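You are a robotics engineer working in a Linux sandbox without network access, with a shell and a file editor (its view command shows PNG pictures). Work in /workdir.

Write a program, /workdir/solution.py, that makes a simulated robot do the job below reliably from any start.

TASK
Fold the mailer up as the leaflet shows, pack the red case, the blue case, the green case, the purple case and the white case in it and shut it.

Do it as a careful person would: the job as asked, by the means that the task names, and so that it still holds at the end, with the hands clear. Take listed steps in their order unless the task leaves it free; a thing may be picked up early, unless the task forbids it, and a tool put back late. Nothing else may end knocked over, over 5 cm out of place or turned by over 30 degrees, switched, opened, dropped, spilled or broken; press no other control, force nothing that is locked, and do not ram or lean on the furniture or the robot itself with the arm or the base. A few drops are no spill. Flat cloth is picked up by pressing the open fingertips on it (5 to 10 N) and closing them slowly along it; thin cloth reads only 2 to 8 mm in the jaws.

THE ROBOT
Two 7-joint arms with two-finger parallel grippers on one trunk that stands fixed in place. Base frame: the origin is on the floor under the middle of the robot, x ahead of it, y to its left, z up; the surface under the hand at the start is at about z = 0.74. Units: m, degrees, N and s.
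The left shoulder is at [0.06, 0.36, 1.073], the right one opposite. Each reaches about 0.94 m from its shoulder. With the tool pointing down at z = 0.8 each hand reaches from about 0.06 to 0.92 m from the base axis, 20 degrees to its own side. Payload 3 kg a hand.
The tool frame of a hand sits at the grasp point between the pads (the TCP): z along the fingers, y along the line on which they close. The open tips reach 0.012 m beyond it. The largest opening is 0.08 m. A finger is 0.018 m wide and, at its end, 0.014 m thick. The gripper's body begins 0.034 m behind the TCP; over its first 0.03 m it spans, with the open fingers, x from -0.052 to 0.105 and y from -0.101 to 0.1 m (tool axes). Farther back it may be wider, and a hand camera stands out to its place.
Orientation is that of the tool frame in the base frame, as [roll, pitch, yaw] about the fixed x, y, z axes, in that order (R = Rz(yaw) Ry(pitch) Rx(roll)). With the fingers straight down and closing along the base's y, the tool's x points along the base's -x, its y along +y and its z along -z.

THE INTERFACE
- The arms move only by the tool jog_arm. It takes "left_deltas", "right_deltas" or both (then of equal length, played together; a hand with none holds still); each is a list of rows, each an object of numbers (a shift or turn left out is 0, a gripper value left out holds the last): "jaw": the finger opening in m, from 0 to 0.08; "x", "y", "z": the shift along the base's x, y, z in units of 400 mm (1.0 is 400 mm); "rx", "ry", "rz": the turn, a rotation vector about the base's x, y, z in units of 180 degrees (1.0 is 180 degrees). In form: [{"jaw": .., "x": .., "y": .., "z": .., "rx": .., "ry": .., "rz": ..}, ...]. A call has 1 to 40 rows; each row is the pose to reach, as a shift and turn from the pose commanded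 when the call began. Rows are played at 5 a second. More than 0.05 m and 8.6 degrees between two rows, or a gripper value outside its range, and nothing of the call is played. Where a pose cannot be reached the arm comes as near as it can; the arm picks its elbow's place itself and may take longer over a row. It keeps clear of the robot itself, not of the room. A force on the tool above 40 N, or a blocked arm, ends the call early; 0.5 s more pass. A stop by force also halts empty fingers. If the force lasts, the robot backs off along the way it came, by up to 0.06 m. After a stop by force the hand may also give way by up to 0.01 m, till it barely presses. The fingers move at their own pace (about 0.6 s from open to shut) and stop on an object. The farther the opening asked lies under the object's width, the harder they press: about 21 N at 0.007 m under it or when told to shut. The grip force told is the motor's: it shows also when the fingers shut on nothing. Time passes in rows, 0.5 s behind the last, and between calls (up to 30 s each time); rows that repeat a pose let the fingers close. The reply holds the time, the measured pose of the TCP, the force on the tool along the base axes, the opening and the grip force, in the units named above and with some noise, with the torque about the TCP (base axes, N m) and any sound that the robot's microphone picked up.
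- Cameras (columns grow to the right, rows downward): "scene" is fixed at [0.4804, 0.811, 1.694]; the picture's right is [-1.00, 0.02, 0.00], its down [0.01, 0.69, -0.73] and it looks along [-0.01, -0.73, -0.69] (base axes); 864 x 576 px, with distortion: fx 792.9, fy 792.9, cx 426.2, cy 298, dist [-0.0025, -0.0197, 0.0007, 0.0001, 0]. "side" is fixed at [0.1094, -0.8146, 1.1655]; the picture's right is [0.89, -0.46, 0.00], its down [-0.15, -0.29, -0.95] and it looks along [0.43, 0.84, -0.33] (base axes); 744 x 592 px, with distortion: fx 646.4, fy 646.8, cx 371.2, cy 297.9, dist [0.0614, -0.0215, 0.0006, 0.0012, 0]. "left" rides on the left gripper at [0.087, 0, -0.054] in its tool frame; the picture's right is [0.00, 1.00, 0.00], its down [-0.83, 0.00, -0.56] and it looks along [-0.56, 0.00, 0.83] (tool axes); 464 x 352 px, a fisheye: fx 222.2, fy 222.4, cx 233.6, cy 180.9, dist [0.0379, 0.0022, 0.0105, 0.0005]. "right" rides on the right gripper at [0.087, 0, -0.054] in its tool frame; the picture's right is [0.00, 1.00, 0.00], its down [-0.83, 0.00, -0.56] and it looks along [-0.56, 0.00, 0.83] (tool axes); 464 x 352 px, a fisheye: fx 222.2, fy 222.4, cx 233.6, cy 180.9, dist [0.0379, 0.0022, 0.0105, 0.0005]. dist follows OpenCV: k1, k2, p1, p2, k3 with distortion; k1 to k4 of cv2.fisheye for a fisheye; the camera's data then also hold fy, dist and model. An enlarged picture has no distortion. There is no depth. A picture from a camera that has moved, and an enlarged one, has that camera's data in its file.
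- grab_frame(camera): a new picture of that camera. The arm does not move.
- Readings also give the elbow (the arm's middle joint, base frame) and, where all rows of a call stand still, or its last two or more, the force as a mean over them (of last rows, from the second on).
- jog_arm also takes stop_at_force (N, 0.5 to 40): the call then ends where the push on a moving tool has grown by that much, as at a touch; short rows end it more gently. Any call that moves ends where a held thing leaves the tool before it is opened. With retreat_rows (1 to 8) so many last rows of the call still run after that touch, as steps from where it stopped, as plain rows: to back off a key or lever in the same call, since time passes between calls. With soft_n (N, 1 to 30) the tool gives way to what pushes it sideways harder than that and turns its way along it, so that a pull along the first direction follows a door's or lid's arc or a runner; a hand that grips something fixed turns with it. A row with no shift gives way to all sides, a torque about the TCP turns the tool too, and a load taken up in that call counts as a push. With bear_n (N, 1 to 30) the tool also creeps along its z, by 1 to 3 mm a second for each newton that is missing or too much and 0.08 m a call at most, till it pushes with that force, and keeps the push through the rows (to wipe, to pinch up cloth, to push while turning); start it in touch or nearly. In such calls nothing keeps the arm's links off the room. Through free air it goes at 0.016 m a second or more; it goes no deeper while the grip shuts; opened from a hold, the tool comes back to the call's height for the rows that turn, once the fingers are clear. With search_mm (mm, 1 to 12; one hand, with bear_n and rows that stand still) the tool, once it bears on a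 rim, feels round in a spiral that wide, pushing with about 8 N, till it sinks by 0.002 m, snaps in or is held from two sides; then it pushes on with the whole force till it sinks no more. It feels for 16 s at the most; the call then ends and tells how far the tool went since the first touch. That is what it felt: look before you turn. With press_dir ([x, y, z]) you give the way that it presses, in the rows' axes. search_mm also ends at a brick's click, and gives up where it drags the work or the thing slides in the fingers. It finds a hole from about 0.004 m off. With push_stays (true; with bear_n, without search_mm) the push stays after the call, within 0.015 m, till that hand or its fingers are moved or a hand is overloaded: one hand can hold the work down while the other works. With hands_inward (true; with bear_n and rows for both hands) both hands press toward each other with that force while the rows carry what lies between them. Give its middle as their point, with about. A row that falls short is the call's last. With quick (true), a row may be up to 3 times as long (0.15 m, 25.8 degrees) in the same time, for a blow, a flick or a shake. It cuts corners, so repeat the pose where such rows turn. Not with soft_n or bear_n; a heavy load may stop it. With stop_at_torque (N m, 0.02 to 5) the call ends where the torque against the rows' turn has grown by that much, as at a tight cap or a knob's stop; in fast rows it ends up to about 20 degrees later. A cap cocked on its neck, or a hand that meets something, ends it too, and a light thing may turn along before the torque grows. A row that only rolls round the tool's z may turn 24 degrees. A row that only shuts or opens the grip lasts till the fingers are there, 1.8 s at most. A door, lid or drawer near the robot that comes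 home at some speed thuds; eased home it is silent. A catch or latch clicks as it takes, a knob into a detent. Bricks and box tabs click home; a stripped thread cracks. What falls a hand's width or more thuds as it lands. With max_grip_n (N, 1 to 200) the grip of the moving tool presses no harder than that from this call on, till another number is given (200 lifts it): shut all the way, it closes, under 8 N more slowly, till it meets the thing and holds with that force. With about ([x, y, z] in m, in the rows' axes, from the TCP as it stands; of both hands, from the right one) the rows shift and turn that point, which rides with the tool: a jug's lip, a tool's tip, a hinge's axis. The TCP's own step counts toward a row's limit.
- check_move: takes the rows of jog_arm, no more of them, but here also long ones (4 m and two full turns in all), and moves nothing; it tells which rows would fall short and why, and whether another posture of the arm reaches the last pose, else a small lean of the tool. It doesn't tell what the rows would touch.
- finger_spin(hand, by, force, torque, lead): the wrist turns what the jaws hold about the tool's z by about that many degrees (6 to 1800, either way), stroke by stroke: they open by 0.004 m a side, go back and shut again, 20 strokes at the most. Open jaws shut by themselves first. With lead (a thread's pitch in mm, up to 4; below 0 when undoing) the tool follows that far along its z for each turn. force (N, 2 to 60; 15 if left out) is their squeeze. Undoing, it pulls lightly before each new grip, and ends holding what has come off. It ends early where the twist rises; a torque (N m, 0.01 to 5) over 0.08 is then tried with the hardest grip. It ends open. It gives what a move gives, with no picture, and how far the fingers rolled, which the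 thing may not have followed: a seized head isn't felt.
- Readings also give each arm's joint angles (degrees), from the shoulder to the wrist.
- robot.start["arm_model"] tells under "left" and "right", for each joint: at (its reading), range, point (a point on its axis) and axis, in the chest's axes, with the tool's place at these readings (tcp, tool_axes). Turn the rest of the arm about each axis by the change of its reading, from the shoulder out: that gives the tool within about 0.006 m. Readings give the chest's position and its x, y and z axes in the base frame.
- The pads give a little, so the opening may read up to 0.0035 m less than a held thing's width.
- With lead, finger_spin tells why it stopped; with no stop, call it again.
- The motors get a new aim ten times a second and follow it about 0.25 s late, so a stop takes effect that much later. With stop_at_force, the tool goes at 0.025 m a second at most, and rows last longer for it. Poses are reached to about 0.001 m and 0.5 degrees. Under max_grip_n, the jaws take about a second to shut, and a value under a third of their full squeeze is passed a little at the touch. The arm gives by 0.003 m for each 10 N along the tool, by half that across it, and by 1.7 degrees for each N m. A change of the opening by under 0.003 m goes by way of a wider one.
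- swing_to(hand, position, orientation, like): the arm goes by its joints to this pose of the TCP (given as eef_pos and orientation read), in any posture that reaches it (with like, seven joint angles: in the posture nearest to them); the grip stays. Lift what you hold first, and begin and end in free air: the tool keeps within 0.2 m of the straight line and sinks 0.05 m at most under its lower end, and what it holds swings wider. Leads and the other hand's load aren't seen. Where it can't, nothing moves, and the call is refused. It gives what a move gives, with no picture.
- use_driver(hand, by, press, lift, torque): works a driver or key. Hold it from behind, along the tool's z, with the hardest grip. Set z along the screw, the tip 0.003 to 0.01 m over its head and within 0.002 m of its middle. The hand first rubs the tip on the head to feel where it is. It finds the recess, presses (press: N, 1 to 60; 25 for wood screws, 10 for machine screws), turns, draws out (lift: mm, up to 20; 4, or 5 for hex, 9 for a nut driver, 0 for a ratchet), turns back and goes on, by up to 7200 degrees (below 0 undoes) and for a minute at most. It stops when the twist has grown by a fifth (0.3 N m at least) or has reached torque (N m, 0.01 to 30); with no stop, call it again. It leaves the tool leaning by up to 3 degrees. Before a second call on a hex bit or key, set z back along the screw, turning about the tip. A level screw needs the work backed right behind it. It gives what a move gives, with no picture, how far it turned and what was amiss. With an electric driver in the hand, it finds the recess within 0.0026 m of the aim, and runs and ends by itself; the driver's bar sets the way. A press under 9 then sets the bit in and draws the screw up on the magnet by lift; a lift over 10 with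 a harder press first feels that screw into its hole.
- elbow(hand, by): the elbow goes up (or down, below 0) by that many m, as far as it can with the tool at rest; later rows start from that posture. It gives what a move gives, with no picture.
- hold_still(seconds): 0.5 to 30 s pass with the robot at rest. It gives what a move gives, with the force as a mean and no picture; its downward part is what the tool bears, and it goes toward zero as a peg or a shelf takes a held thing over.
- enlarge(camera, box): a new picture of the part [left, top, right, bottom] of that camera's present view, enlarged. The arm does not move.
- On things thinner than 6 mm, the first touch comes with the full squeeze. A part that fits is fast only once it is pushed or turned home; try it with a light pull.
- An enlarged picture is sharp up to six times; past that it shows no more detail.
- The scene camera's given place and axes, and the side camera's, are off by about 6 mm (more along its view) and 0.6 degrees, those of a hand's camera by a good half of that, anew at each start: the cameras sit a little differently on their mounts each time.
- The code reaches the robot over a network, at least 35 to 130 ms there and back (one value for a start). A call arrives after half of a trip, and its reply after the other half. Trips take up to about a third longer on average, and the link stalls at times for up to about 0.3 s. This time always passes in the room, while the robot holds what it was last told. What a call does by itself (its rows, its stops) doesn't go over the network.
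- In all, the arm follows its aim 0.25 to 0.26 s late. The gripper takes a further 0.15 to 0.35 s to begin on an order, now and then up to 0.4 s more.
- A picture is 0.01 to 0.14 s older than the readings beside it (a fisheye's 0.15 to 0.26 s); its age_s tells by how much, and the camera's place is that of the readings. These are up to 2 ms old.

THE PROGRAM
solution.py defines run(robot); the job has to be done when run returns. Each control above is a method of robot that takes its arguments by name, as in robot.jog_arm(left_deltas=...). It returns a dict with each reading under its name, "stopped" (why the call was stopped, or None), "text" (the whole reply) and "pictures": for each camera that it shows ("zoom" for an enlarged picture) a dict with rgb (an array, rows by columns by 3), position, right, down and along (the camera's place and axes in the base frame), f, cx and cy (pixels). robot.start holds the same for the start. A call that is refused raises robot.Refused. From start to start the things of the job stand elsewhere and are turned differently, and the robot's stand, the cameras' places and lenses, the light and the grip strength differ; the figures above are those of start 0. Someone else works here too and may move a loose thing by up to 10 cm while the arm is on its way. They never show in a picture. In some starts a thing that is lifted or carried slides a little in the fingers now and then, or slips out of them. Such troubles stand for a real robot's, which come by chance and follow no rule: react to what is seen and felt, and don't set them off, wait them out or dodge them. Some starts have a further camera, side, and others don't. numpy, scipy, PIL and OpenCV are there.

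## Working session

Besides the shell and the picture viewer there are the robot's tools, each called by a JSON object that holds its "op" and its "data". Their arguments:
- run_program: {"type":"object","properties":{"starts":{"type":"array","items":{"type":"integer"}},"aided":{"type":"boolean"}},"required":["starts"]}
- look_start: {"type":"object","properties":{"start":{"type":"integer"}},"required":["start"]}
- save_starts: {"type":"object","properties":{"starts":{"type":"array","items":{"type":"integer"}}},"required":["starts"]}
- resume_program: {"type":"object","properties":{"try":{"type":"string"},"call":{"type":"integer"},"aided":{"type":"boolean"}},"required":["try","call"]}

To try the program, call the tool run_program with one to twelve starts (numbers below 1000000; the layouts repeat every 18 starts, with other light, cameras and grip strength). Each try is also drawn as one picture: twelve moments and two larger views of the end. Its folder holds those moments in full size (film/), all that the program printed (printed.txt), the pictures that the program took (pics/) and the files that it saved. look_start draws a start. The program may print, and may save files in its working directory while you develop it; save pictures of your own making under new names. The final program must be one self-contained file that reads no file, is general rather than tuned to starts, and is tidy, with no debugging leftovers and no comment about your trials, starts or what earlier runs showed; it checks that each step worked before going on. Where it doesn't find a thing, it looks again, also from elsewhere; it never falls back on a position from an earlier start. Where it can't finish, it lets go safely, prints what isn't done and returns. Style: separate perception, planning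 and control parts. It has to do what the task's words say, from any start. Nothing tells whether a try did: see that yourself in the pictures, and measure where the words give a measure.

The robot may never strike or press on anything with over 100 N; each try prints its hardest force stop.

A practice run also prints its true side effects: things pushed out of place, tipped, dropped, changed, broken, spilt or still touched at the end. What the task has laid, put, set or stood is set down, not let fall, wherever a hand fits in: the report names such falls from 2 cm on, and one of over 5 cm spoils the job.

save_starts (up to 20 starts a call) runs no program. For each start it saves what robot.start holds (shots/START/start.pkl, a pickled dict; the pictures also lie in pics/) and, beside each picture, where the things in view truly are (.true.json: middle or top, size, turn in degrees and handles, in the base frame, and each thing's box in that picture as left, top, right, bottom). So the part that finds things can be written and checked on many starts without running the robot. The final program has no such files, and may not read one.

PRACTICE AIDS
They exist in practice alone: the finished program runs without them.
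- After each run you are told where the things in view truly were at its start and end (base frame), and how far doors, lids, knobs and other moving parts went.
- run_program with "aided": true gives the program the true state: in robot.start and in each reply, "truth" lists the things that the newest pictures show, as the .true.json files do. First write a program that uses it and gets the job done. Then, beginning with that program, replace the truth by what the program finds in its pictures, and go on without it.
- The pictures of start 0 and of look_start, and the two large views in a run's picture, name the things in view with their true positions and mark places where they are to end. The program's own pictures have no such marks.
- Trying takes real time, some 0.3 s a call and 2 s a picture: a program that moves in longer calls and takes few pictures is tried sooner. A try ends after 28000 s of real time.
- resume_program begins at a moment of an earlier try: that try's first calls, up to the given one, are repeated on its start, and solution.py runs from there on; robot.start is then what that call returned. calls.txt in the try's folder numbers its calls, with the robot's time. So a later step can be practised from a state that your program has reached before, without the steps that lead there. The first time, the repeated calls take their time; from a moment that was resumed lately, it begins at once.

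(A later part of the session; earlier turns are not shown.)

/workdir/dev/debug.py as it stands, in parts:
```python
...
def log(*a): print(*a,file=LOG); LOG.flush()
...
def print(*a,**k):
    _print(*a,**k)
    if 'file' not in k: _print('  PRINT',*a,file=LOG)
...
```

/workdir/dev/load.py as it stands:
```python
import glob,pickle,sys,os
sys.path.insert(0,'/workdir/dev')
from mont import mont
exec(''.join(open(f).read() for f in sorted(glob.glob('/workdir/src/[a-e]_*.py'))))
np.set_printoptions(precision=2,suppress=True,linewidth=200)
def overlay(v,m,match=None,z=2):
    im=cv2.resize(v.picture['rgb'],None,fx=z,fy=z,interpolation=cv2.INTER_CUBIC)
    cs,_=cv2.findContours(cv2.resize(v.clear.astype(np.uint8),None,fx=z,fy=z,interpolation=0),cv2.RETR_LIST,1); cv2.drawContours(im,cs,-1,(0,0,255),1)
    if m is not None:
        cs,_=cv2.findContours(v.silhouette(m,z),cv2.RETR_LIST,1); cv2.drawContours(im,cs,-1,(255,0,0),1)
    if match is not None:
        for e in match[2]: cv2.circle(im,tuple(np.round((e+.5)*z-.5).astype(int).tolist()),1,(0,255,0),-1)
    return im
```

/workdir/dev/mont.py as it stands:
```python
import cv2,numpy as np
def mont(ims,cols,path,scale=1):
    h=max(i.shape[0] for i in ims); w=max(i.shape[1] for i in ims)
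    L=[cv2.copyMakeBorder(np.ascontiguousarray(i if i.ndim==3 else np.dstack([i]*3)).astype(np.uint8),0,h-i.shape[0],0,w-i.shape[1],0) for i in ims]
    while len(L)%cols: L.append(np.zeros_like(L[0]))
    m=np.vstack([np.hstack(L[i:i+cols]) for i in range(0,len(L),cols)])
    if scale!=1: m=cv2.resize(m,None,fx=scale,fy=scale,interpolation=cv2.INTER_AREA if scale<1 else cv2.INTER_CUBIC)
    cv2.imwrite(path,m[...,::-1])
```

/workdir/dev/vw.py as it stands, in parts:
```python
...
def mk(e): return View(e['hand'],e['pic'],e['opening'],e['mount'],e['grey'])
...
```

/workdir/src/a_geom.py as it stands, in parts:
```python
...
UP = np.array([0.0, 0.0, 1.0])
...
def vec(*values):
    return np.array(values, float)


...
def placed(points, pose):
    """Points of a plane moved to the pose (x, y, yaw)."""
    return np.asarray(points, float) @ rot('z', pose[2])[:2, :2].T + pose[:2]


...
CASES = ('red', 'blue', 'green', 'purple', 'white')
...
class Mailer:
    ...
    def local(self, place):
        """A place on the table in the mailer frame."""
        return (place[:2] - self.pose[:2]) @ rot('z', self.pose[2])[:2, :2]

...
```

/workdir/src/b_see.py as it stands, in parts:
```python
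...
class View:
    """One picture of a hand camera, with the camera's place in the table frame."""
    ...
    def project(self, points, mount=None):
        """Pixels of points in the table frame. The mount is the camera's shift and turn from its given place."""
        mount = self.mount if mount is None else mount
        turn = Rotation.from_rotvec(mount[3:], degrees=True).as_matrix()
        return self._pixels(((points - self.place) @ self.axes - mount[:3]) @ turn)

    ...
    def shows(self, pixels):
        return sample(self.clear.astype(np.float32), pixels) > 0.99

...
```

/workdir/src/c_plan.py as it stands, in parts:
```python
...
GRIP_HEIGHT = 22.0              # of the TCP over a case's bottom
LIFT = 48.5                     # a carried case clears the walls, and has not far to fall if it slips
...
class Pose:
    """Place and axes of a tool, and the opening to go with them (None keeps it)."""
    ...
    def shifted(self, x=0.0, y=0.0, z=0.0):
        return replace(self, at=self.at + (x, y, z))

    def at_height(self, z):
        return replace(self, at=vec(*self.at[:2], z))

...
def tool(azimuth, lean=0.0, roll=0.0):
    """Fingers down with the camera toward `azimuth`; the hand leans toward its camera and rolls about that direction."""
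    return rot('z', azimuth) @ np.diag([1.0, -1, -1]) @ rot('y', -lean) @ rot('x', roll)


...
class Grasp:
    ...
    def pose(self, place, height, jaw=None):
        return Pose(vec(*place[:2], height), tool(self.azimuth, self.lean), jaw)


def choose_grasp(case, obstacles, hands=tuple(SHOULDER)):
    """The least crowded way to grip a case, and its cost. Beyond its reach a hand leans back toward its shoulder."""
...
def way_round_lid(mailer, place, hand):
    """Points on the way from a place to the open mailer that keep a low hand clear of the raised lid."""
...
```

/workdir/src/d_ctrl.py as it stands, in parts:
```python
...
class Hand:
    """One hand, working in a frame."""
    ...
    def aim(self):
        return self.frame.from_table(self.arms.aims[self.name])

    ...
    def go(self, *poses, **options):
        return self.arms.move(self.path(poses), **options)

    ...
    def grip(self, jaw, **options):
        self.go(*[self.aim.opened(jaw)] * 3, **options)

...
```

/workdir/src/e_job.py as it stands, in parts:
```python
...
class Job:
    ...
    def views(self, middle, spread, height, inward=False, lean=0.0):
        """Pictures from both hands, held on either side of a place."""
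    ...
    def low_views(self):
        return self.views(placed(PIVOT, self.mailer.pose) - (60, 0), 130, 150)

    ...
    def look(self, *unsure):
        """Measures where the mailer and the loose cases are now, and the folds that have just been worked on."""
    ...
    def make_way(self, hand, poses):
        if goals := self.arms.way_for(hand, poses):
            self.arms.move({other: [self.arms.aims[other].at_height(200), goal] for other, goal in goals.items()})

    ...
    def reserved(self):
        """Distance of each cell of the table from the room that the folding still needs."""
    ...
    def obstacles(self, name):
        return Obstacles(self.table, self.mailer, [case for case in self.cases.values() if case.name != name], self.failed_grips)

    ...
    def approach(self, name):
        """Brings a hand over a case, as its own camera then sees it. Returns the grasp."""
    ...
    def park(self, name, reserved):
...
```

```bash
cd /workdir && python3 - <<'EOF'
import pickle,cv2,numpy as np
V=pickle.load(open('runs/083_start54/views.pkl','rb'))
S=[v for v in V if 326<v['n']<356]
print([(v['n'],v['hand']) for v in S]); print(S[-1]['T']['blue case'])
ims=[v['pic']['rgb'][...,::-1] for v in (S[0],S[2],S[-3],S[-2])]
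cv2.imwrite('v/m.png',cv2.resize(np.vstack([np.hstack(ims[:2]),np.hstack(ims[2:])]),None,fx=1.4,fy=1.4))
EOF
./lg 083_start40 7 | grep -A1 LEFT | cut -c1-150;./lg 083_start62 | head -3; grep -B3 -A8 -m1 "in the way of the fingers" runs/083_start59/log.txt | cut -c1-200
```

```text
[(330, 'left'), (331, 'right'), (333, 'left'), (335, 'left'), (336, 'right'), (338, 'left'), (339, 'right'), (341, 'left'), (342, 'right'), (344, 'left'), (345, 'right'), (347, 'left'), (348, 'right'), (350, 'left'), (352, 'left'), (353, 'right'), (355, 'left')]
{'name': 'blue case', 'centre': [0.426, 0.104, 0.753], 'size': [0.037, 0.037, 0.026], 'yaw': 15.0, 'tilt': 180, 'foot_top_z': [0.74, 0.766]}
247 602s move_case<carry |l 460,148.0,71.5 F-0,-1,-1 j0.0/26 r[43  9 59] t0 |  LEFT14
248 604s grip<release_case |l 460,148.8,71.5 F0,-0,0 j44.1/0 r[42  8 59] t0 | 
--
  PRINT Looking again: LEFT14
  FIT 2v matched 0.97 cpu 0.4 err [ 0.4 -0.2 -0.3] be+=97/90 w+=101/94 w-=104/96
--
273 651s move_case<carry |l 427,103.5,74.7 F-0,-0,-0 j0.2/25 r[-41 -18  59] t0 |  LEFT18
274 652s grip<release_case |l 428,105.1,74.5 F0,-0,0 j43.3/0 r[-40 -20  58] t0 | 
--
  PRINT Looking again: LEFT18
279 660s swing_elbow<raise_elbows J[[32, 2, -8, 144, 0, 34, -66], [8, 8, 24, 137, -5, 36, -54]] | 
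--
334 772s move_case<carry |r 498,-128.0,71.3 F-1,0,0 j0.0/24 w[-106  -14   58] t0 |  LEFT12
335 774s grip<release_case |r 500,-127.7,70.7 F0,0,0 j44.4/0 w[-104  -14   57] t0 | 
--
  PRINT Looking again: LEFT12
  FIT 2v matched 0.98 cpu 0.4 err [ 0.5 -0.3 -0.3] be+=98/90 w+=103/94 w-=107/96
== 083_start62
  mailer [559.5   3.7 -93. ] edge [400.    1.7   0.2] station [484.8  37.1 -89.8] lead -1
  PRINT Looking again: stopped in row 11 (left hand): the held thing left the tool; the commanded pose is now the measured one
  CASES  purple:[ 450. -190.] m0.65 e0.6 a0
335 787s make_way<carry |l -259,25.2,199.3 F-1,-0,0 j80.0/0 | 
336 790s move_case<carry |r 451,-191.4,52.3 F1,-1,0 j52.1/0 p[ 0  1 39] t0 |  touch
  PRINT Looking again: something was in the way of the fingers
337 794s _cross<travel |l -130,33.4,168.7 F0,-0,-0 j80.0/0 |r 132,51.5,169.1 F-0,-0,-0 j79.9/0 | 
  FIT 2v matched 0.97 cpu 0.4 err [ 1.8  0.5 -0.5] w+=102/93 w-=105/94
  CASES  red:[481.  76.] m0.88 e3.1 a-2
  CASES  green:[431.  -6.] m0.91 e3.4 a2
340 798s _cross<travel |r 226,13.0,79.5 F1,-0,0 j52.0/0 | 
  CASES  purple:[ 452. -190.] m0.76 e0.9 a0
342 800s make_way<carry |l -260,24.9,198.5 F0,-0,1 j80.0/0 | 
343 803s move_case<carry |r 452,-191.7,21.7 F-0,0,-1 j52.0/0 p[-1  1  9] t0 | 
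```

View /workdir/v/m.png

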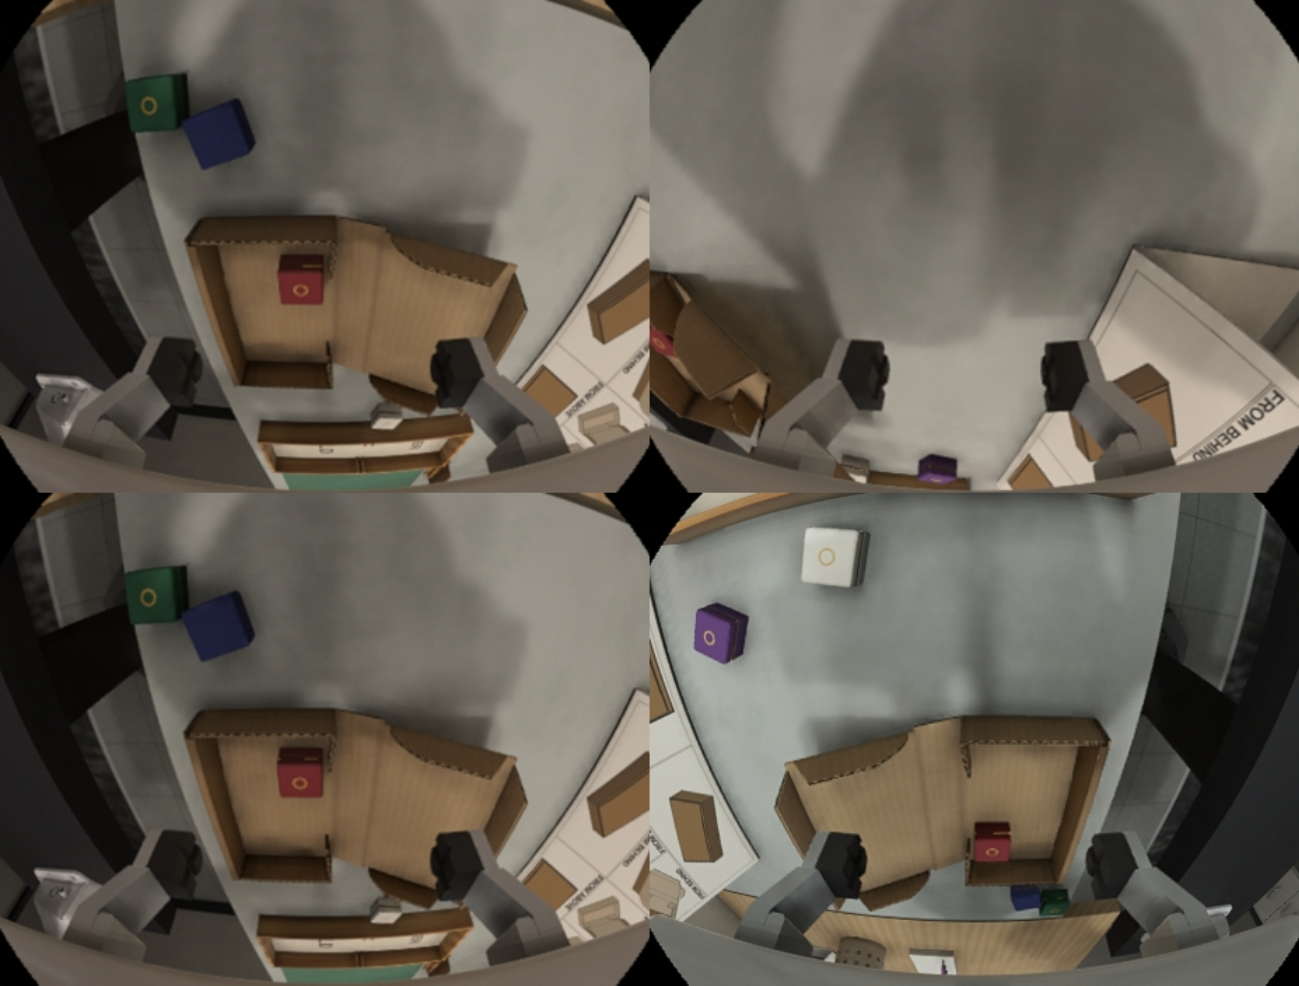

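```bash
cd /workdir && cat dev/vw.py | head -40; cat > dev/wh.py <<'EOF'
import sys,glob,pickle
exec(''.join(open(f).read() for f in sorted(glob.glob('/workdir/src/[a-c]_*.py'))))
ims=[]
for run in sorted(glob.glob('/workdir/runs/083*'))+sorted(glob.glob('/workdir/runs/080*'))[:6]:
    V=pickle.load(open(run+'/views.pkl','rb')); picks=[]
    for v in V:
        t=v['T'].get('white case')
        if not t: continue
        w=View(v['hand'],v['pic'],v['opening'],v['mount'],v['grey']); c=np.array(t['centre'])*1000-740*UP
        px=w.project(c[None,None])
        if not w.shows(px)[0,0] or np.linalg.norm(w.place-c)>290: continue
        picks.append((v['n'],w,px[0,0],c))
    for n,w,px,c in [picks[len(picks)//2],picks[-3],picks[-1]][::1]:
        im=cv2.getRectSubPix(w.colour,(100,100),tuple(map(float,px)))
        ims.append(np.clip(im[...,::-1],0,255).astype(np.uint8))
rows=[np.hstack(ims[i:i+12]) for i in range(0,48,12)]
cv2.imwrite('/workdir/v/m.png',np.vstack(rows))
EOF
python3 dev/wh.py
```

```text
from load import *
def views(run):
    d=glob.glob('/workdir/runs/'+run+'*')[0]; return pickle.load(open(d+'/views.pkl','rb'))
def mk(e): return View(e['hand'],e['pic'],e['opening'],e['mount'],e['grey'])
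TN={'front wall':'front wall','wall top':'wall top','inner wall':'inner wall','back wall':'back wall','lid':'lid','flap':'lid flap'}
for _s,_w in ((1,'right'),(-1,'left')):
    TN.update({f'side{_s:+}':_w+' side',f'front ear{_s:+}':_w+' front ear',f'back ear{_s:+}':_w+' back ear',f'wing{_s:+}':_w+' lid wing'})
def true(e):
    T=e['T']; m=T['mailer']; return Mailer(vec(*np.array(m['centre'][:2])*1000,m['yaw']),{k:T['mailer '+v]['now'] for k,v in TN.items() if 'mailer '+v in T})
if __name__=='__main__':
    V=views(sys.argv[1]); ns=[int(x) for x in sys.argv[2:]]
    if not ns: print([(e['n'],e['hand'][0]) for e in V])
    else: mont([e['pic']['rgb'] for e in V if e['n'] in ns],2 if len(ns)<5 else 3,'../v/m.png',1.5 if len(ns)<3 else 1.2 if len(ns)<5 else 1)
```

View /workdir/v/m.png

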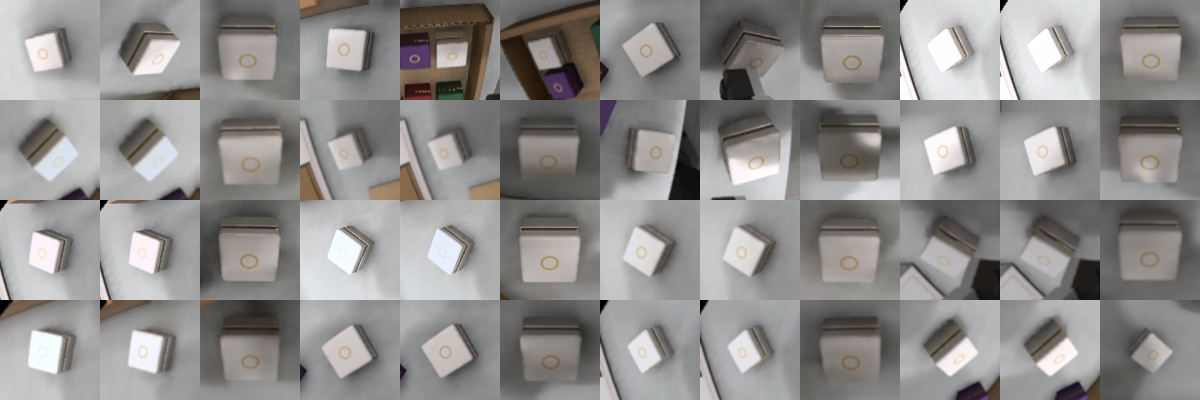

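```bash
cd /workdir && cat > dev/x_drop.py <<'EOF'

def _pack(self):
    rng=np.random.default_rng(int(self.arms.readings['time']*10)%100000)
    order=list(rng.permutation(CASES)); order.remove('white'); order.insert(int(rng.integers(2)),'white')
    for name in map(str,order):
        try:
            if choose_grasp(self.cases[name], self.obstacles(name))[0].lean > 2: self.park(name, self.reserved())
            grasp=self.approach(name); case=self.cases[name]; pose=self.mailer.pose
            side=np.sign(self.mailer.local(case.pose)[0]); hand=Hand(self.arms,grasp.hand)
            start=grasp.pose(case.pose,GRIP_HEIGHT)
            way=[grasp.pose(p,GRIP_HEIGHT+LIFT) for p in way_round_lid(self.mailer,case.pose,grasp.hand)]
            goal=Pose(vec(*placed((side*(96+rng.choice([-1,1])*rng.uniform(5,17)),rng.uniform(-25,30)),pose),GRIP_HEIGHT+LIFT+2),tool(pose[2]-90+rng.uniform(-25,25)))
            self.make_way(grasp.hand,[*way,goal])
            hand.go(start.shifted(z=22),start,step=5,stop_at_force=5); hand.grip(0,max_grip_n=200)
            hand.go(start.shifted(z=LIFT),*way,goal,goal,step=25,exact=False); hand.grip(80); hand.go(hand.aim.at_height(110))
        except (Hitch,Unfinished) as e: log('  X',e)
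        self.look(); self.low_views(); log('  DROP',SPY.n,name,SPY.T[name+' case'],self.mailer.local(np.array(SPY.T[name+' case']['centre'])*1000))
Job.pack=_pack
EOF
./mk dev 7 dev/x_drop.py
```

```text
(no output)
```

{"op": "run_program", "data": {"starts": [64,65,66,68,69,71], "aided": true}}

```text
start 64: the program ran to its end; ended at 856 s after 380 calls; force stops 0; side effects: blue case was let fall 3 cm into its place; white case was let fall 4 cm into its place; picture: runs/084_start64/film.png
truly, at the start (base frame, m): mailer middle [0.6, -0.054, 0.741], turned -79.0 degrees; red case middle [0.487, 0.157, 0.753], turned 23.0 degrees; mailer inside top [0.601, -0.053, 0.743], turned -79.0 degrees; blue case middle [0.717, 0.18, 0.753], turned 103.0 degrees; green case middle [0.788, 0.208, 0.753], turned -72.0 degrees; purple case middle [0.496, -0.229, 0.753], turned -119.0 degrees; white case middle [0.822, -0.175, 0.753], turned -138.0 degrees; mailer right front ear middle [0.548, -0.181, 0.741], turned to 0.0 degrees (shut 90.0, open 0.0); mailer right side middle [0.622, -0.167, 0.741], turned to 0.0 degrees (shut 90.0, open 0.0); mailer inner wall middle [0.483, -0.077, 0.741], turned to -0.0 degrees (shut 90.0, open 0.0); mailer wall top middle [0.504, -0.073, 0.741], turned to -0.0 degrees (shut 90.0, open 0.0); mailer front wall middle [0.526, -0.068, 0.741], turned to -0.0 degrees (shut 90.0, open 0.0); wooden cloth tray middle [0.614, -0.37, 0.76], turned -90.0 degrees; mailer right back ear middle [0.695, -0.152, 0.741], turned to 0.0 degrees (shut 90.0, open 0.0); claw ring pattern middle [0.611, 0.437, 0.766], turned -99.0 degrees; mailer back wall middle [0.674, -0.039, 0.741], turned to -0.0 degrees (shut 90.0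, open 0.0)
truly, at the end (base frame, m): mailer middle [0.502, -0.013, 0.741], turned -87.0 degrees; red case middle [0.515, 0.088, 0.792], turned -16.0 degrees; mailer inside top [0.503, -0.013, 0.743], turned -87.0 degrees; blue case middle [0.523, 0.05, 0.761], turned 59.0 degrees; green case middle [0.54, 0.112, 0.758], turned -1.0 degrees; purple case middle [0.471, -0.191, 0.758], turned 78.0 degrees; white case middle [0.514, -0.134, 0.758], turned 151.0 degrees; mailer right side middle [0.506, -0.109, 0.76], turned to 90.7 degrees (shut 90.0, open 0.0); mailer left side middle [0.497, 0.083, 0.76], turned to 90.7 degrees (shut 90.0, open 0.0); mailer right front ear middle [0.452, -0.089, 0.76], turned to 89.5 degrees (shut 90.0, open 0.0); mailer left front ear middle [0.445, 0.058, 0.76], turned to 89.5 degrees (shut 90.0, open 0.0); mailer left back ear middle [0.552, 0.064, 0.76], turned to 88.4 degrees (shut 90.0, open 0.0); mailer right back ear middle [0.556, -0.086, 0.76], turned to 97.1 degrees (shut 90.0, open 0.0); mailer wall top middle [0.448, -0.016, 0.779], turned to 80.0 degrees (shut 90.0, open 0.0); mailer left lid wing middle [0.63, 0.084, 0.793], turned to 95.7 degrees (shut 90.0, open 0.0); mailer inner wall middle [0.452, -0.016, 0.762], turned to 98.7 degrees (shut 90.0, open 0.0)
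truly, parts that move: mailer right front ear turns from 90 (shut) to 0 (open) degrees: 0 at the start, -61.9 to 150.6 on the way, 89.5 at the end; mailer right side turns from 90 (shut) to 0 (open) degrees: 0 at the start, 0 to 155.1 on the way, 90.7 at the end; mailer inner wall turns from 90 (shut) to 0 (open) degrees: -0 at the start, -0 to 109.4 on the way, 98.7 at the end; mailer wall top turns from 90 (shut) to 0 (open) degrees: -0 at the start, -0 to 98.9 on the way, 80 at the end; mailer front wall turns from 90 (shut) to 0 (open) degrees: -0 at the start, -0 to 91.4 on the way, 89.3 at the end; mailer right back ear turns from 90 (shut) to 0 (open) degrees: 0 at the start, -61.8 to 168.1 on the way, 97.1 at the end; mailer back wall turns from 90 (shut) to 0 (open) degrees: -0 at the start, -5.3 to 25.1 on the way, 25.1 at the end; mailer left side turns from 90 (shut) to 0 (open) degrees: 0 at the start, 0 to 155.9 on the way, 90.7 at the end
Looking again: the finger slipped over the edge of the card

start 65: the program ran to its end; ended at 789 s after 332 calls; force stops 0; side effects: red case was let fall 4 cm into its place; blue case was let fall 5 cm into its place; green case was let fall 3 cm into its place; purple case was let fall 3 cm into its place; picture: runs/084_start65/film.png
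truly, at the start (base frame, m): mailer middle [0.522, 0.076, 0.741], turned -81.0 degrees; red case middle [0.466, 0.261, 0.753], turned 110.0 degrees; mailer inside top [0.524, 0.076, 0.743], turned -81.0 degrees; blue case middle [0.571, 0.262, 0.753], turned -72.0 degrees; green case middle [0.798, 0.266, 0.753], turned 68.0 degrees; purple case middle [0.413, -0.193, 0.753], turned -111.0 degrees; white case middle [0.66, -0.173, 0.753], turned 122.0 degrees; mailer left back ear middle [0.577, 0.202, 0.741], turned to 0.0 degrees (shut 90.0, open 0.0); mailer left lid wing middle [0.651, 0.204, 0.741], turned to 0.0 degrees (shut 90.0, open 0.0); mailer left side middle [0.503, 0.19, 0.741], turned to 0.0 degrees (shut 90.0, open 0.0); wooden cloth tray middle [0.564, -0.32, 0.76], turned -90.0 degrees; mailer right front ear middle [0.466, -0.05, 0.741], turned to 0.0 degrees (shut 90.0, open 0.0); claw ring pattern middle [0.561, 0.487, 0.766], turned -99.0 degrees; mailer right side middle [0.541, -0.038, 0.741], turned to 0.0 degrees (shut 90.0, open 0.0); casting flask middle [0.734, 0.48, 0.816], turned 90.0 degrees; mailer left front ear middle [0.428, 0.177, 0.741], turned to 0.0 degrees (shut 90.0, open 0.0)
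truly, at the end (base frame, m): mailer middle [0.461, 0.052, 0.741], turned -91.0 degrees; red case middle [0.525, 0.166, 0.758], turned 174.0 degrees; mailer inside top [0.463, 0.052, 0.743], turned -91.0 degrees; blue case middle [0.46, 0.217, 0.753], turned 70.0 degrees; green case middle [0.448, 0.11, 0.761], turned 172.0 degrees; purple case middle [0.467, -0.017, 0.761], turned 176.0 degrees; white case middle [0.497, -0.092, 0.758], turned -171.0 degrees; mailer left side middle [0.462, 0.148, 0.76], turned to 91.9 degrees (shut 90.0, open 0.0); mailer right side middle [0.46, -0.044, 0.76], turned to 90.6 degrees (shut 90.0, open 0.0); mailer left front ear middle [0.408, 0.126, 0.759], turned to 89.5 degrees (shut 90.0, open 0.0); mailer right front ear middle [0.407, -0.021, 0.76], turned to 89.5 degrees (shut 90.0, open 0.0); mailer left back ear middle [0.514, 0.126, 0.759], turned to 93.5 degrees (shut 90.0, open 0.0); mailer right back ear middle [0.512, -0.023, 0.76], turned to 91.9 degrees (shut 90.0, open 0.0); mailer wall top middle [0.407, 0.053, 0.779], turned to 80.1 degrees (shut 90.0, open 0.0); mailer left lid wing middle [0.595, 0.141, 0.793], turned to 96.8 degrees (shut 90.0, open 0.0); mailer right lid wing middle [0.593, -0.04, 0.793], turned to 95.3 degrees (shut 90.0, open 0.0)
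truly, parts that move: mailer left back ear turns from 90 (shut) to 0 (open) degrees: 0 at the start, -65.9 to 161.9 on the way, 93.5 at the end; mailer left lid wing turns from 90 (shut) to 0 (open) degrees: 0 at the start, 0 to 162 on the way, 96.8 at the end; mailer left side turns from 90 (shut) to 0 (open) degrees: 0 at the start, 0 to 156.4 on the way, 91.9 at the end; mailer right front ear turns from 90 (shut) to 0 (open) degrees: 0 at the start, -61.9 to 150.2 on the way, 89.5 at the end; mailer right side turns from 90 (shut) to 0 (open) degrees: 0 at the start, 0 to 155.1 on the way, 90.6 at the end; mailer left front ear turns from 90 (shut) to 0 (open) degrees: 0 at the start, -65.9 to 153.6 on the way, 89.5 at the end; mailer back wall turns from 90 (shut) to 0 (open) degrees: -0 at the start, -5 to 25.3 on the way, 25.3 at the end; mailer lid turns from 90 (shut) to 0 (open) degrees: -0 at the start, -1 to 13.1 on the way, 0.6 at the end

start 66: the program ran to its end; ended at 774 s after 334 calls; force stops 0; side effects: purple case was let fall 4 cm into its place; white case was let fall 3 cm into its place; picture: runs/084_start66/film.png
truly, at the start (base frame, m): mailer middle [0.58, 0.129, 0.741], turned -82.0 degrees; red case middle [0.713, 0.365, 0.753], turned -81.0 degrees; mailer inside top [0.582, 0.129, 0.743], turned -82.0 degrees; blue case middle [0.8, 0.303, 0.753], turned 93.0 degrees; green case middle [0.502, 0.311, 0.753], turned -180.0 degrees; purple case middle [0.652, -0.108, 0.753], turned -115.0 degrees; white case middle [0.755, -0.066, 0.753], turned 52.0 degrees; claw ring pattern middle [0.611, 0.537, 0.766], turned -99.0 degrees; wooden cloth tray middle [0.614, -0.27, 0.76], turned -90.0 degrees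; claw ring pattern middle [0.611, 0.579, 0.766], turned -87.0 degrees; mailer left side middle [0.564, 0.243, 0.741], turned to 0.0 degrees (shut 90.0, open 0.0); claw ring pattern middle [0.611, 0.621, 0.766], turned -95.0 degrees; mailer left front ear middle [0.489, 0.232, 0.741], turned to 0.0 degrees (shut 90.0, open 0.0); mailer left back ear middle [0.638, 0.253, 0.741], turned to 0.0 degrees (shut 90.0, open 0.0); drilled block middle [0.634, 0.6, 0.747], turned -90.0 degrees; mailer right side middle [0.597, 0.015, 0.741], turned to 0.0 degrees (shut 90.0, open 0.0)
truly, at the end (base frame, m): mailer middle [0.501, 0.103, 0.741], turned -90.0 degrees; red case middle [0.504, 0.241, 0.758], turned 139.0 degrees; mailer inside top [0.503, 0.103, 0.743], turned -90.0 degrees; blue case middle [0.485, 0.222, 0.791], turned 110.0 degrees; green case middle [0.579, 0.261, 0.758], turned 38.0 degrees; purple case middle [0.499, 0.048, 0.761], turned 0.0 degrees; white case middle [0.491, -0.067, 0.758], turned 139.0 degrees; mailer right side middle [0.501, 0.007, 0.76], turned to 91.4 degrees (shut 90.0, open 0.0); mailer left side middle [0.501, 0.199, 0.76], turned to 90.5 degrees (shut 90.0, open 0.0); mailer right front ear middle [0.448, 0.03, 0.759], turned to 89.5 degrees (shut 90.0, open 0.0); mailer left front ear middle [0.447, 0.176, 0.76], turned to 89.5 degrees (shut 90.0, open 0.0); mailer left back ear middle [0.552, 0.178, 0.76], turned to 94.1 degrees (shut 90.0, open 0.0); mailer right back ear middle [0.553, 0.028, 0.759], turned to 95.2 degrees (shut 90.0, open 0.0); mailer wall top middle [0.447, 0.103, 0.779], turned to 80.2 degrees (shut 90.0, open 0.0); mailer left lid wing middle [0.633, 0.195, 0.793], turned to 94.3 degrees (shut 90.0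, open 0.0); mailer right lid wing middle [0.634, 0.013, 0.793], turned to 94.8 degrees (shut 90.0, open 0.0)
truly, parts that move: mailer left side turns from 90 (shut) to 0 (open) degrees: 0 at the start, 0 to 156.6 on the way, 90.5 at the end; mailer left front ear turns from 90 (shut) to 0 (open) degrees: 0 at the start, -66.4 to 145.2 on the way, 89.5 at the end; mailer left back ear turns from 90 (shut) to 0 (open) degrees: 0 at the start, -66.4 to 162.9 on the way, 94.1 at the end; mailer right side turns from 90 (shut) to 0 (open) degrees: 0 at the start, 0 to 155.9 on the way, 91.4 at the end; mailer back wall turns from 90 (shut) to 0 (open) degrees: -0 at the start, -0.1 to 25.4 on the way, 25.4 at the end; mailer front wall turns from 90 (shut) to 0 (open) degrees: -0 at the start, -0 to 91.5 on the way, 89.3 at the end; mailer wall top turns from 90 (shut) to 0 (open) degrees: -0 at the start, -0.3 to 99 on the way, 80.2 at the end; mailer inner wall turns from 90 (shut) to 0 (open) degrees: 0 at the start, -0.3 to 109.4 on the way, 98.5 at the end

start 68: the program ran to its end; ended at 790 s after 348 calls; force stops 0; side effects: blue case was let fall 4 cm into its place; purple case was let fall 3 cm into its place; white case was let fall 4 cm into its place; picture: runs/084_start68/film.png
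truly, at the start (base frame, m): mailer middle [0.522, -0.089, 0.741], turned -92.0 degrees; red case middle [0.618, 0.11, 0.753], turned -34.0 degrees; mailer inside top [0.523, -0.089, 0.743], turned -92.0 degrees; blue case middle [0.728, 0.083, 0.753], turned -55.0 degrees; green case middle [0.456, 0.107, 0.753], turned -135.0 degrees; purple case middle [0.665, -0.279, 0.753], turned 9.0 degrees; white case middle [0.505, -0.34, 0.753], turned 123.0 degrees; mailer left side middle [0.526, 0.026, 0.741], turned to 0.0 degrees (shut 90.0, open 0.0); mailer left front ear middle [0.45, 0.028, 0.741], turned to 0.0 degrees (shut 90.0, open 0.0); mailer left back ear middle [0.6, 0.023, 0.741], turned to 0.0 degrees (shut 90.0, open 0.0); mailer left lid wing middle [0.673, 0.011, 0.741], turned to 0.0 degrees (shut 90.0, open 0.0); mailer right side middle [0.518, -0.204, 0.741], turned to 0.0 degrees (shut 90.0, open 0.0); mailer right front ear middle [0.442, -0.201, 0.741], turned to 0.0 degrees (shut 90.0, open 0.0); wooden cloth tray middle [0.564, -0.47, 0.76], turned -90.0 degrees; mailer right back ear middle [0.592, -0.206, 0.741], turned to 0.0 degrees (shut 90.0, open 0.0); mailer front wall middle [0.446, -0.086, 0.741], turned to -0.0 degrees (shut 90.0, open 0.0)
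truly, at the end (base frame, m): mailer middle [0.447, -0.103, 0.741], turned -90.0 degrees; red case middle [0.454, -0.009, 0.792], turned -25.0 degrees; mailer inside top [0.449, -0.103, 0.743], turned -90.0 degrees; blue case middle [0.461, -0.047, 0.761], turned -7.0 degrees; green case middle [0.484, 0.065, 0.753], turned 171.0 degrees; purple case middle [0.449, -0.261, 0.758], turned 25.0 degrees; white case middle [0.509, -0.281, 0.753], turned -178.0 degrees; mailer right side middle [0.448, -0.199, 0.76], turned to 91.7 degrees (shut 90.0, open 0.0); mailer left side middle [0.447, -0.007, 0.76], turned to 90.6 degrees (shut 90.0, open 0.0); mailer right front ear middle [0.394, -0.177, 0.759], turned to 89.5 degrees (shut 90.0, open 0.0); mailer left front ear middle [0.393, -0.03, 0.76], turned to 89.5 degrees (shut 90.0, open 0.0); mailer right back ear middle [0.499, -0.178, 0.759], turned to 94.6 degrees (shut 90.0, open 0.0); mailer left back ear middle [0.499, -0.028, 0.76], turned to 92.6 degrees (shut 90.0, open 0.0); mailer wall top middle [0.394, -0.104, 0.779], turned to 81.1 degrees (shut 90.0, open 0.0); mailer left lid wing middle [0.58, -0.012, 0.793], turned to 94.8 degrees (shut 90.0, open 0.0); mailer right lid wing middle [0.581, -0.194, 0.793], turned to 93.0 degrees (shut 90.0, open 0.0)
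truly, parts that move: mailer left side turns from 90 (shut) to 0 (open) degrees: 0 at the start, 0 to 156.5 on the way, 90.6 at the end; mailer left front ear turns from 90 (shut) to 0 (open) degrees: 0 at the start, -66.2 to 146.9 on the way, 89.5 at the end; mailer left back ear turns from 90 (shut) to 0 (open) degrees: 0 at the start, -66.1 to 160.3 on the way, 92.6 at the end; mailer left lid wing turns from 90 (shut) to 0 (open) degrees: 0 at the start, 0 to 158.8 on the way, 94.8 at the end; mailer right side turns from 90 (shut) to 0 (open) degrees: 0 at the start, 0 to 157.5 on the way, 91.7 at the end; mailer right front ear turns from 90 (shut) to 0 (open) degrees: 0 at the start, -69.5 to 152.7 on the way, 89.5 at the end; mailer right back ear turns from 90 (shut) to 0 (open) degrees: 0 at the start, -69.5 to 164 on the way, 94.6 at the end; mailer front wall turns from 90 (shut) to 0 (open) degrees: -0 at the start, -0 to 91.6 on the way, 89.2 at the end
Looking again: the finger slipped over the edge of the card

start 69: the program ran to its end; ended at 812 s after 348 calls; force stops 0; side effects: green case was let fall 4 cm into its place; purple case was let fall 3 cm into its place; picture: runs/084_start69/film.png
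truly, at the start (base frame, m): mailer middle [0.48, 0.108, 0.741], turned -108.0 degrees; red case middle [0.689, 0.217, 0.753], turned -117.0 degrees; mailer inside top [0.481, 0.108, 0.743], turned -108.0 degrees; blue case middle [0.541, 0.282, 0.753], turned -23.0 degrees; green case middle [0.722, 0.283, 0.753], turned 107.0 degrees; purple case middle [0.738, -0.173, 0.753], turned -35.0 degrees; white case middle [0.658, -0.157, 0.753], turned 106.0 degrees; mailer left side middle [0.515, 0.218, 0.741], turned to 0.0 degrees (shut 90.0, open 0.0); mailer left front ear middle [0.442, 0.241, 0.741], turned to 0.0 degrees (shut 90.0, open 0.0); mailer left back ear middle [0.585, 0.195, 0.741], turned to 0.0 degrees (shut 90.0, open 0.0); mailer right back ear middle [0.516, -0.024, 0.741], turned to 0.0 degrees (shut 90.0, open 0.0); mailer left lid wing middle [0.652, 0.164, 0.741], turned to 0.0 degrees (shut 90.0, open 0.0); mailer right lid wing middle [0.589, -0.037, 0.741], turned to 0.0 degrees (shut 90.0, open 0.0); mailer right side middle [0.445, -0.002, 0.741], turned to 0.0 degrees (shut 90.0, open 0.0); mailer front wall middle [0.408, 0.131, 0.741], turned to -0.0 degrees (shut 90.0, open 0.0); mailer back wall middle [0.551, 0.085, 0.741], turned to -0.0 degrees (shut 90.0, open 0.0)
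truly, at the end (base frame, m): mailer middle [0.435, 0.058, 0.741], turned -87.0 degrees; red case middle [0.431, 0.149, 0.792], turned -3.0 degrees; mailer inside top [0.437, 0.058, 0.743], turned -87.0 degrees; blue case middle [0.437, 0.112, 0.761], turned 43.0 degrees; green case middle [0.417, 0.181, 0.758], turned -174.0 degrees; purple case middle [0.465, -0.002, 0.761], turned 6.0 degrees; white case middle [0.681, -0.071, 0.753], turned 110.0 degrees; mailer left side middle [0.43, 0.154, 0.76], turned to 90.5 degrees (shut 90.0, open 0.0); mailer right side middle [0.44, -0.038, 0.76], turned to 90.4 degrees (shut 90.0, open 0.0); mailer right front ear middle [0.386, -0.018, 0.76], turned to 89.5 degrees (shut 90.0, open 0.0); mailer left front ear middle [0.378, 0.129, 0.76], turned to 89.5 degrees (shut 90.0, open 0.0); mailer left back ear middle [0.485, 0.136, 0.76], turned to 86.5 degrees (shut 90.0, open 0.0); mailer right back ear middle [0.492, -0.014, 0.76], turned to 92.0 degrees (shut 90.0, open 0.0); mailer wall top middle [0.382, 0.055, 0.779], turned to 80.2 degrees (shut 90.0, open 0.0); mailer left lid wing middle [0.562, 0.156, 0.794], turned to 94.6 degrees (shut 90.0, open 0.0); mailer inner wall middle [0.385, 0.055, 0.762], turned to 98.6 degrees (shut 90.0, open 0.0)
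truly, parts that move: mailer left side turns from 90 (shut) to 0 (open) degrees: 0 at the start, 0 to 154.9 on the way, 90.5 at the end; mailer left front ear turns from 90 (shut) to 0 (open) degrees: 0 at the start, -61 to 150.3 on the way, 89.5 at the end; mailer left back ear turns from 90 (shut) to 0 (open) degrees: 0 at the start, -61 to 149.3 on the way, 86.5 at the end; mailer right back ear turns from 90 (shut) to 0 (open) degrees: 0 at the start, -70.9 to 159.9 on the way, 92 at the end; mailer left lid wing turns from 90 (shut) to 0 (open) degrees: 0 at the start, -0.1 to 158.6 on the way, 94.6 at the end; mailer right lid wing turns from 90 (shut) to 0 (open) degrees: 0 at the start, 0 to 160.3 on the way, 95.6 at the end; mailer right side turns from 90 (shut) to 0 (open) degrees: 0 at the start, 0 to 158 on the way, 90.4 at the end; mailer front wall turns from 90 (shut) to 0 (open) degrees: -0 at the start, -0 to 91.6 on the way, 89.3 at the end
Looking again: the finger slipped over the edge of the card
Looking again: something was in the way of the fingers

start 71: the program ran to its end; ended at 853 s after 368 calls; force stops 0; side effects: red case was let fall 4 cm into its place; purple case was let fall 3 cm into its place; white case was let fall 4 cm into its place; picture: runs/084_start71/film.png
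truly, at the start (base frame, m): mailer middle [0.554, 0.025, 0.741], turned -105.0 degrees; red case middle [0.465, 0.237, 0.753], turned 150.0 degrees; mailer inside top [0.556, 0.025, 0.743], turned -105.0 degrees; blue case middle [0.662, 0.213, 0.753], turned 30.0 degrees; green case middle [0.826, 0.091, 0.753], turned 2.0 degrees; purple case middle [0.524, -0.152, 0.753], turned -89.0 degrees; white case middle [0.697, -0.232, 0.753], turned -113.0 degrees; mailer right side middle [0.525, -0.086, 0.741], turned to 0.0 degrees (shut 90.0, open 0.0); mailer right front ear middle [0.451, -0.066, 0.741], turned to 0.0 degrees (shut 90.0, open 0.0); mailer right back ear middle [0.597, -0.105, 0.741], turned to 0.0 degrees (shut 90.0, open 0.0); mailer left front ear middle [0.511, 0.156, 0.741], turned to 0.0 degrees (shut 90.0, open 0.0); claw ring pattern middle [0.611, 0.437, 0.766], turned -99.0 degrees; mailer right lid wing middle [0.67, -0.115, 0.741], turned to 0.0 degrees (shut 90.0, open 0.0); mailer left side middle [0.584, 0.136, 0.741], turned to 0.0 degrees (shut 90.0, open 0.0); mailer front wall middle [0.482, 0.045, 0.741], turned to -0.0 degrees (shut 90.0, open 0.0); mailer back wall middle [0.627, 0.006, 0.741], turned to -0.0 degrees (shut 90.0, open 0.0)
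truly, at the end (base frame, m): mailer middle [0.5, 0.004, 0.741], turned -86.0 degrees; red case middle [0.455, 0.144, 0.758], turned 47.0 degrees; mailer inside top [0.502, 0.004, 0.743], turned -86.0 degrees; blue case middle [0.47, 0.073, 0.761], turned -1.0 degrees; green case middle [0.54, 0.134, 0.758], turned 139.0 degrees; purple case middle [0.526, -0.04, 0.761], turned 2.0 degrees; white case middle [0.483, -0.062, 0.761], turned 176.0 degrees; mailer right side middle [0.507, -0.092, 0.76], turned to 91.6 degrees (shut 90.0, open 0.0); mailer left side middle [0.494, 0.099, 0.76], turned to 90.9 degrees (shut 90.0, open 0.0); mailer right front ear middle [0.452, -0.073, 0.759], turned to 89.5 degrees (shut 90.0, open 0.0); mailer left front ear middle [0.442, 0.073, 0.76], turned to 89.5 degrees (shut 90.0, open 0.0); mailer left back ear middle [0.55, 0.082, 0.759], turned to 86.3 degrees (shut 90.0, open 0.0); mailer right back ear middle [0.556, -0.068, 0.759], turned to 96.2 degrees (shut 90.0, open 0.0); mailer wall top middle [0.447, 0.0, 0.779], turned to 79.4 degrees (shut 90.0, open 0.0); mailer left lid wing middle [0.627, 0.104, 0.793], turned to 93.8 degrees (shut 90.0, open 0.0); mailer inner wall middle [0.451, 0.0, 0.762], turned to 99.3 degrees (shut 90.0, open 0.0)
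truly, parts that move: mailer right side turns from 90 (shut) to 0 (open) degrees: 0 at the start, 0 to 157.5 on the way, 91.6 at the end; mailer right front ear turns from 90 (shut) to 0 (open) degrees: 0 at the start, -69.4 to 150.3 on the way, 89.5 at the end; mailer right back ear turns from 90 (shut) to 0 (open) degrees: 0 at the start, -69.3 to 168.1 on the way, 96.2 at the end; mailer left front ear turns from 90 (shut) to 0 (open) degrees: 0 at the start, -55.6 to 151.4 on the way, 89.5 at the end; mailer right lid wing turns from 90 (shut) to 0 (open) degrees: 0 at the start, 0 to 160.7 on the way, 95.9 at the end; mailer left side turns from 90 (shut) to 0 (open) degrees: 0 at the start, 0 to 153.2 on the way, 90.9 at the end; mailer front wall turns from 90 (shut) to 0 (open) degrees: -0 at the start, -0 to 91.6 on the way, 89.3 at the end; mailer back wall turns from 90 (shut) to 0 (open) degrees: -0 at the start, -0.3 to 25.5 on the way, 25.1 at the end
Looking again: the finger slipped over the edge of the card
```

```bash
cd /workdir && cat dev/load.py; grep -h DROP runs/084*/log.txt | sed "s/'size': \[0.037, 0.037, 0.026\], //; s/'name': '[a-z]* case', //" | cut -c1-170 | awk '{$1="";print}' | sed "s/'foot_top_z.*\]}//" ; cat > dev/dr.py <<'EOF'
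from vw import *
import re
def drops():
    for run in sorted(glob.glob('/workdir/runs/084*')):
        V=pickle.load(open(run+'/views.pkl','rb'))
        for n,name in re.findall(r'DROP (\d+) (\w+)',open(run+'/log.txt').read()):
            E=[e for e in V if e['n']<=int(n)][-4:]
            yield run[-2:],name,E,E[-1]['T'][name+' case']
if __name__=='__main__':
    ims=[]
    for run,name,E,t in drops():
        c=np.array(t['centre'])*1000-740*UP
        W=sorted((mk(e) for e in E),key=lambda w:np.linalg.norm(w.place-c))
        for w in W[:2]:
            ims.append(np.clip(cv2.getRectSubPix(w.colour,(100,100),tuple(map(float,w.project(c[None,None])[0,0])))[...,::-1],0,255).astype(np.uint8))
    cv2.imwrite('/workdir/v/m.png',cv2.resize(np.vstack([np.hstack(ims[i:i+10]) for i in range(0,60,10)]),None,fx=1.4,fy=1.4))
EOF
cd dev && python3 dr.py
```

```text
import glob,pickle,sys,os
sys.path.insert(0,'/workdir/dev')
from mont import mont
exec(''.join(open(f).read() for f in sorted(glob.glob('/workdir/src/[a-e]_*.py'))))
np.set_printoptions(precision=2,suppress=True,linewidth=200)
def overlay(v,m,match=None,z=2):
    im=cv2.resize(v.picture['rgb'],None,fx=z,fy=z,interpolation=cv2.INTER_CUBIC)
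    cs,_=cv2.findContours(cv2.resize(v.clear.astype(np.uint8),None,fx=z,fy=z,interpolation=0),cv2.RETR_LIST,1); cv2.drawContours(im,cs,-1,(0,0,255),1)
    if m is not None:
        cs,_=cv2.findContours(v.silhouette(m,z),cv2.RETR_LIST,1); cv2.drawContours(im,cs,-1,(255,0,0),1)
    if match is not None:
        for e in match[2]: cv2.circle(im,tuple(np.round((e+.5)*z-.5).astype(int).tolist()),1,(0,255,0),-1)
    return im
 324 purple {'centre': [0.479, -0.176, 0.758], 'yaw': 58.0, 'tilt': 90,  [161.4 -29.1]
 338 white {'centre': [0.514, -0.134, 0.758], 'yaw': 151.0, 'tilt': 90,  [120.9 7.6]
 352 blue {'centre': [0.523, 0.05, 0.761], 'yaw': 12.0, 'tilt': 90,  [-62.6 24.9]
 366 green {'centre': [0.54, 0.112, 0.758], 'yaw': -1.0, 'tilt': 90,  [-123.9 44.1]
 380 red {'centre': [0.515, 0.088, 0.792], 'yaw': -16.0, 'tilt': 5,  [-100.8 17.7]
 275 white {'centre': [0.497, -0.092, 0.758], 'yaw': -171.0, 'tilt': 90,  [142.6 36.8]
 289 blue {'centre': [0.46, 0.217, 0.753], 'yaw': 70.0, 'tilt': 180,  [-166.4 -2.9]
 303 red {'centre': [0.525, 0.166, 0.758], 'yaw': 174.0, 'tilt': 90,  [-115.7 62.3]
 318 green {'centre': [0.448, 0.11, 0.761], 'yaw': 172.0, 'tilt': 90,  [-59.1 -14.4]
 332 purple {'centre': [0.467, -0.017, 0.761], 'yaw': 176.0, 'tilt': 90,  [67.8 5.8]
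 278 purple {'centre': [0.499, 0.048, 0.761], 'yaw': -10.0, 'tilt': 90,  [55.5 -1.9]
 292 white {'centre': [0.491, -0.067, 0.758], 'yaw': 139.0, 'tilt': 90,  [170.4 -10. ]
 306 green {'centre': [0.579, 0.261, 0.758], 'yaw': 38.0, 'tilt': 90,  [-157.5 77.9]
 320 red {'centre': [0.504, 0.241, 0.758], 'yaw': 22.0, 'tilt': 90,  [-137.4 2.8]
 334 blue {'centre': [0.485, 0.222, 0.791], 'yaw': 110.0, 'tilt': 2,  [-118.3 -16.2]
 290 white {'centre': [0.509, -0.281, 0.753], 'yaw': -178.0, 'tilt': 180,  [178.6 61.5]
 304 green {'centre': [0.484, 0.065, 0.753], 'yaw': 171.0, 'tilt': 180,  [-167.5 37.4]
 320 blue {'centre': [0.461, -0.047, 0.761], 'yaw': -7.0, 'tilt': 90,  [-55.8 13.9]
 334 red {'centre': [0.454, -0.009, 0.792], 'yaw': -25.0, 'tilt': 3,  [-93.9 6.8]
 348 purple {'centre': [0.449, -0.261, 0.758], 'yaw': 25.0, 'tilt': 90,  [158.4 1.4]
 289 white {'centre': [0.681, -0.071, 0.753], 'yaw': 110.0, 'tilt': 0,  [142.4 237. ]
 303 green {'centre': [0.417, 0.181, 0.758], 'yaw': -174.0, 'tilt': 90,  [-125. -11.7]
 319 blue {'centre': [0.417, 0.159, 0.791], 'yaw': 119.0, 'tilt': 3,  [-103.1 -13.2]
 333 purple {'centre': [0.465, -0.002, 0.761], 'yaw': 5.0, 'tilt': 90,  [60.8 24.8]
 348 red {'centre': [0.431, 0.149, 0.792], 'yaw': -3.0, 'tilt': 3,  [-92.2 -0. ]
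 302 purple {'centre': [0.523, -0.047, 0.761], 'yaw': -2.0, 'tilt': 90,  [51.7 18. ]
 316 white {'centre': [0.484, -0.062, 0.761], 'yaw': 176.0, 'tilt': 90,  [ 64.3 -22.1]
 330 red {'centre': [0.462, 0.137, 0.758], 'yaw': 133.0, 'tilt': 90,  [-135.7 -31.6]
 344 blue {'centre': [0.473, 0.117, 0.791], 'yaw': 85.0, 'tilt': 2,  [-115.1 -22.1]
 368 green {'centre': [0.54, 0.134, 0.758], 'yaw': 139.0, 'tilt': 90,  [-128. 46.6]
```

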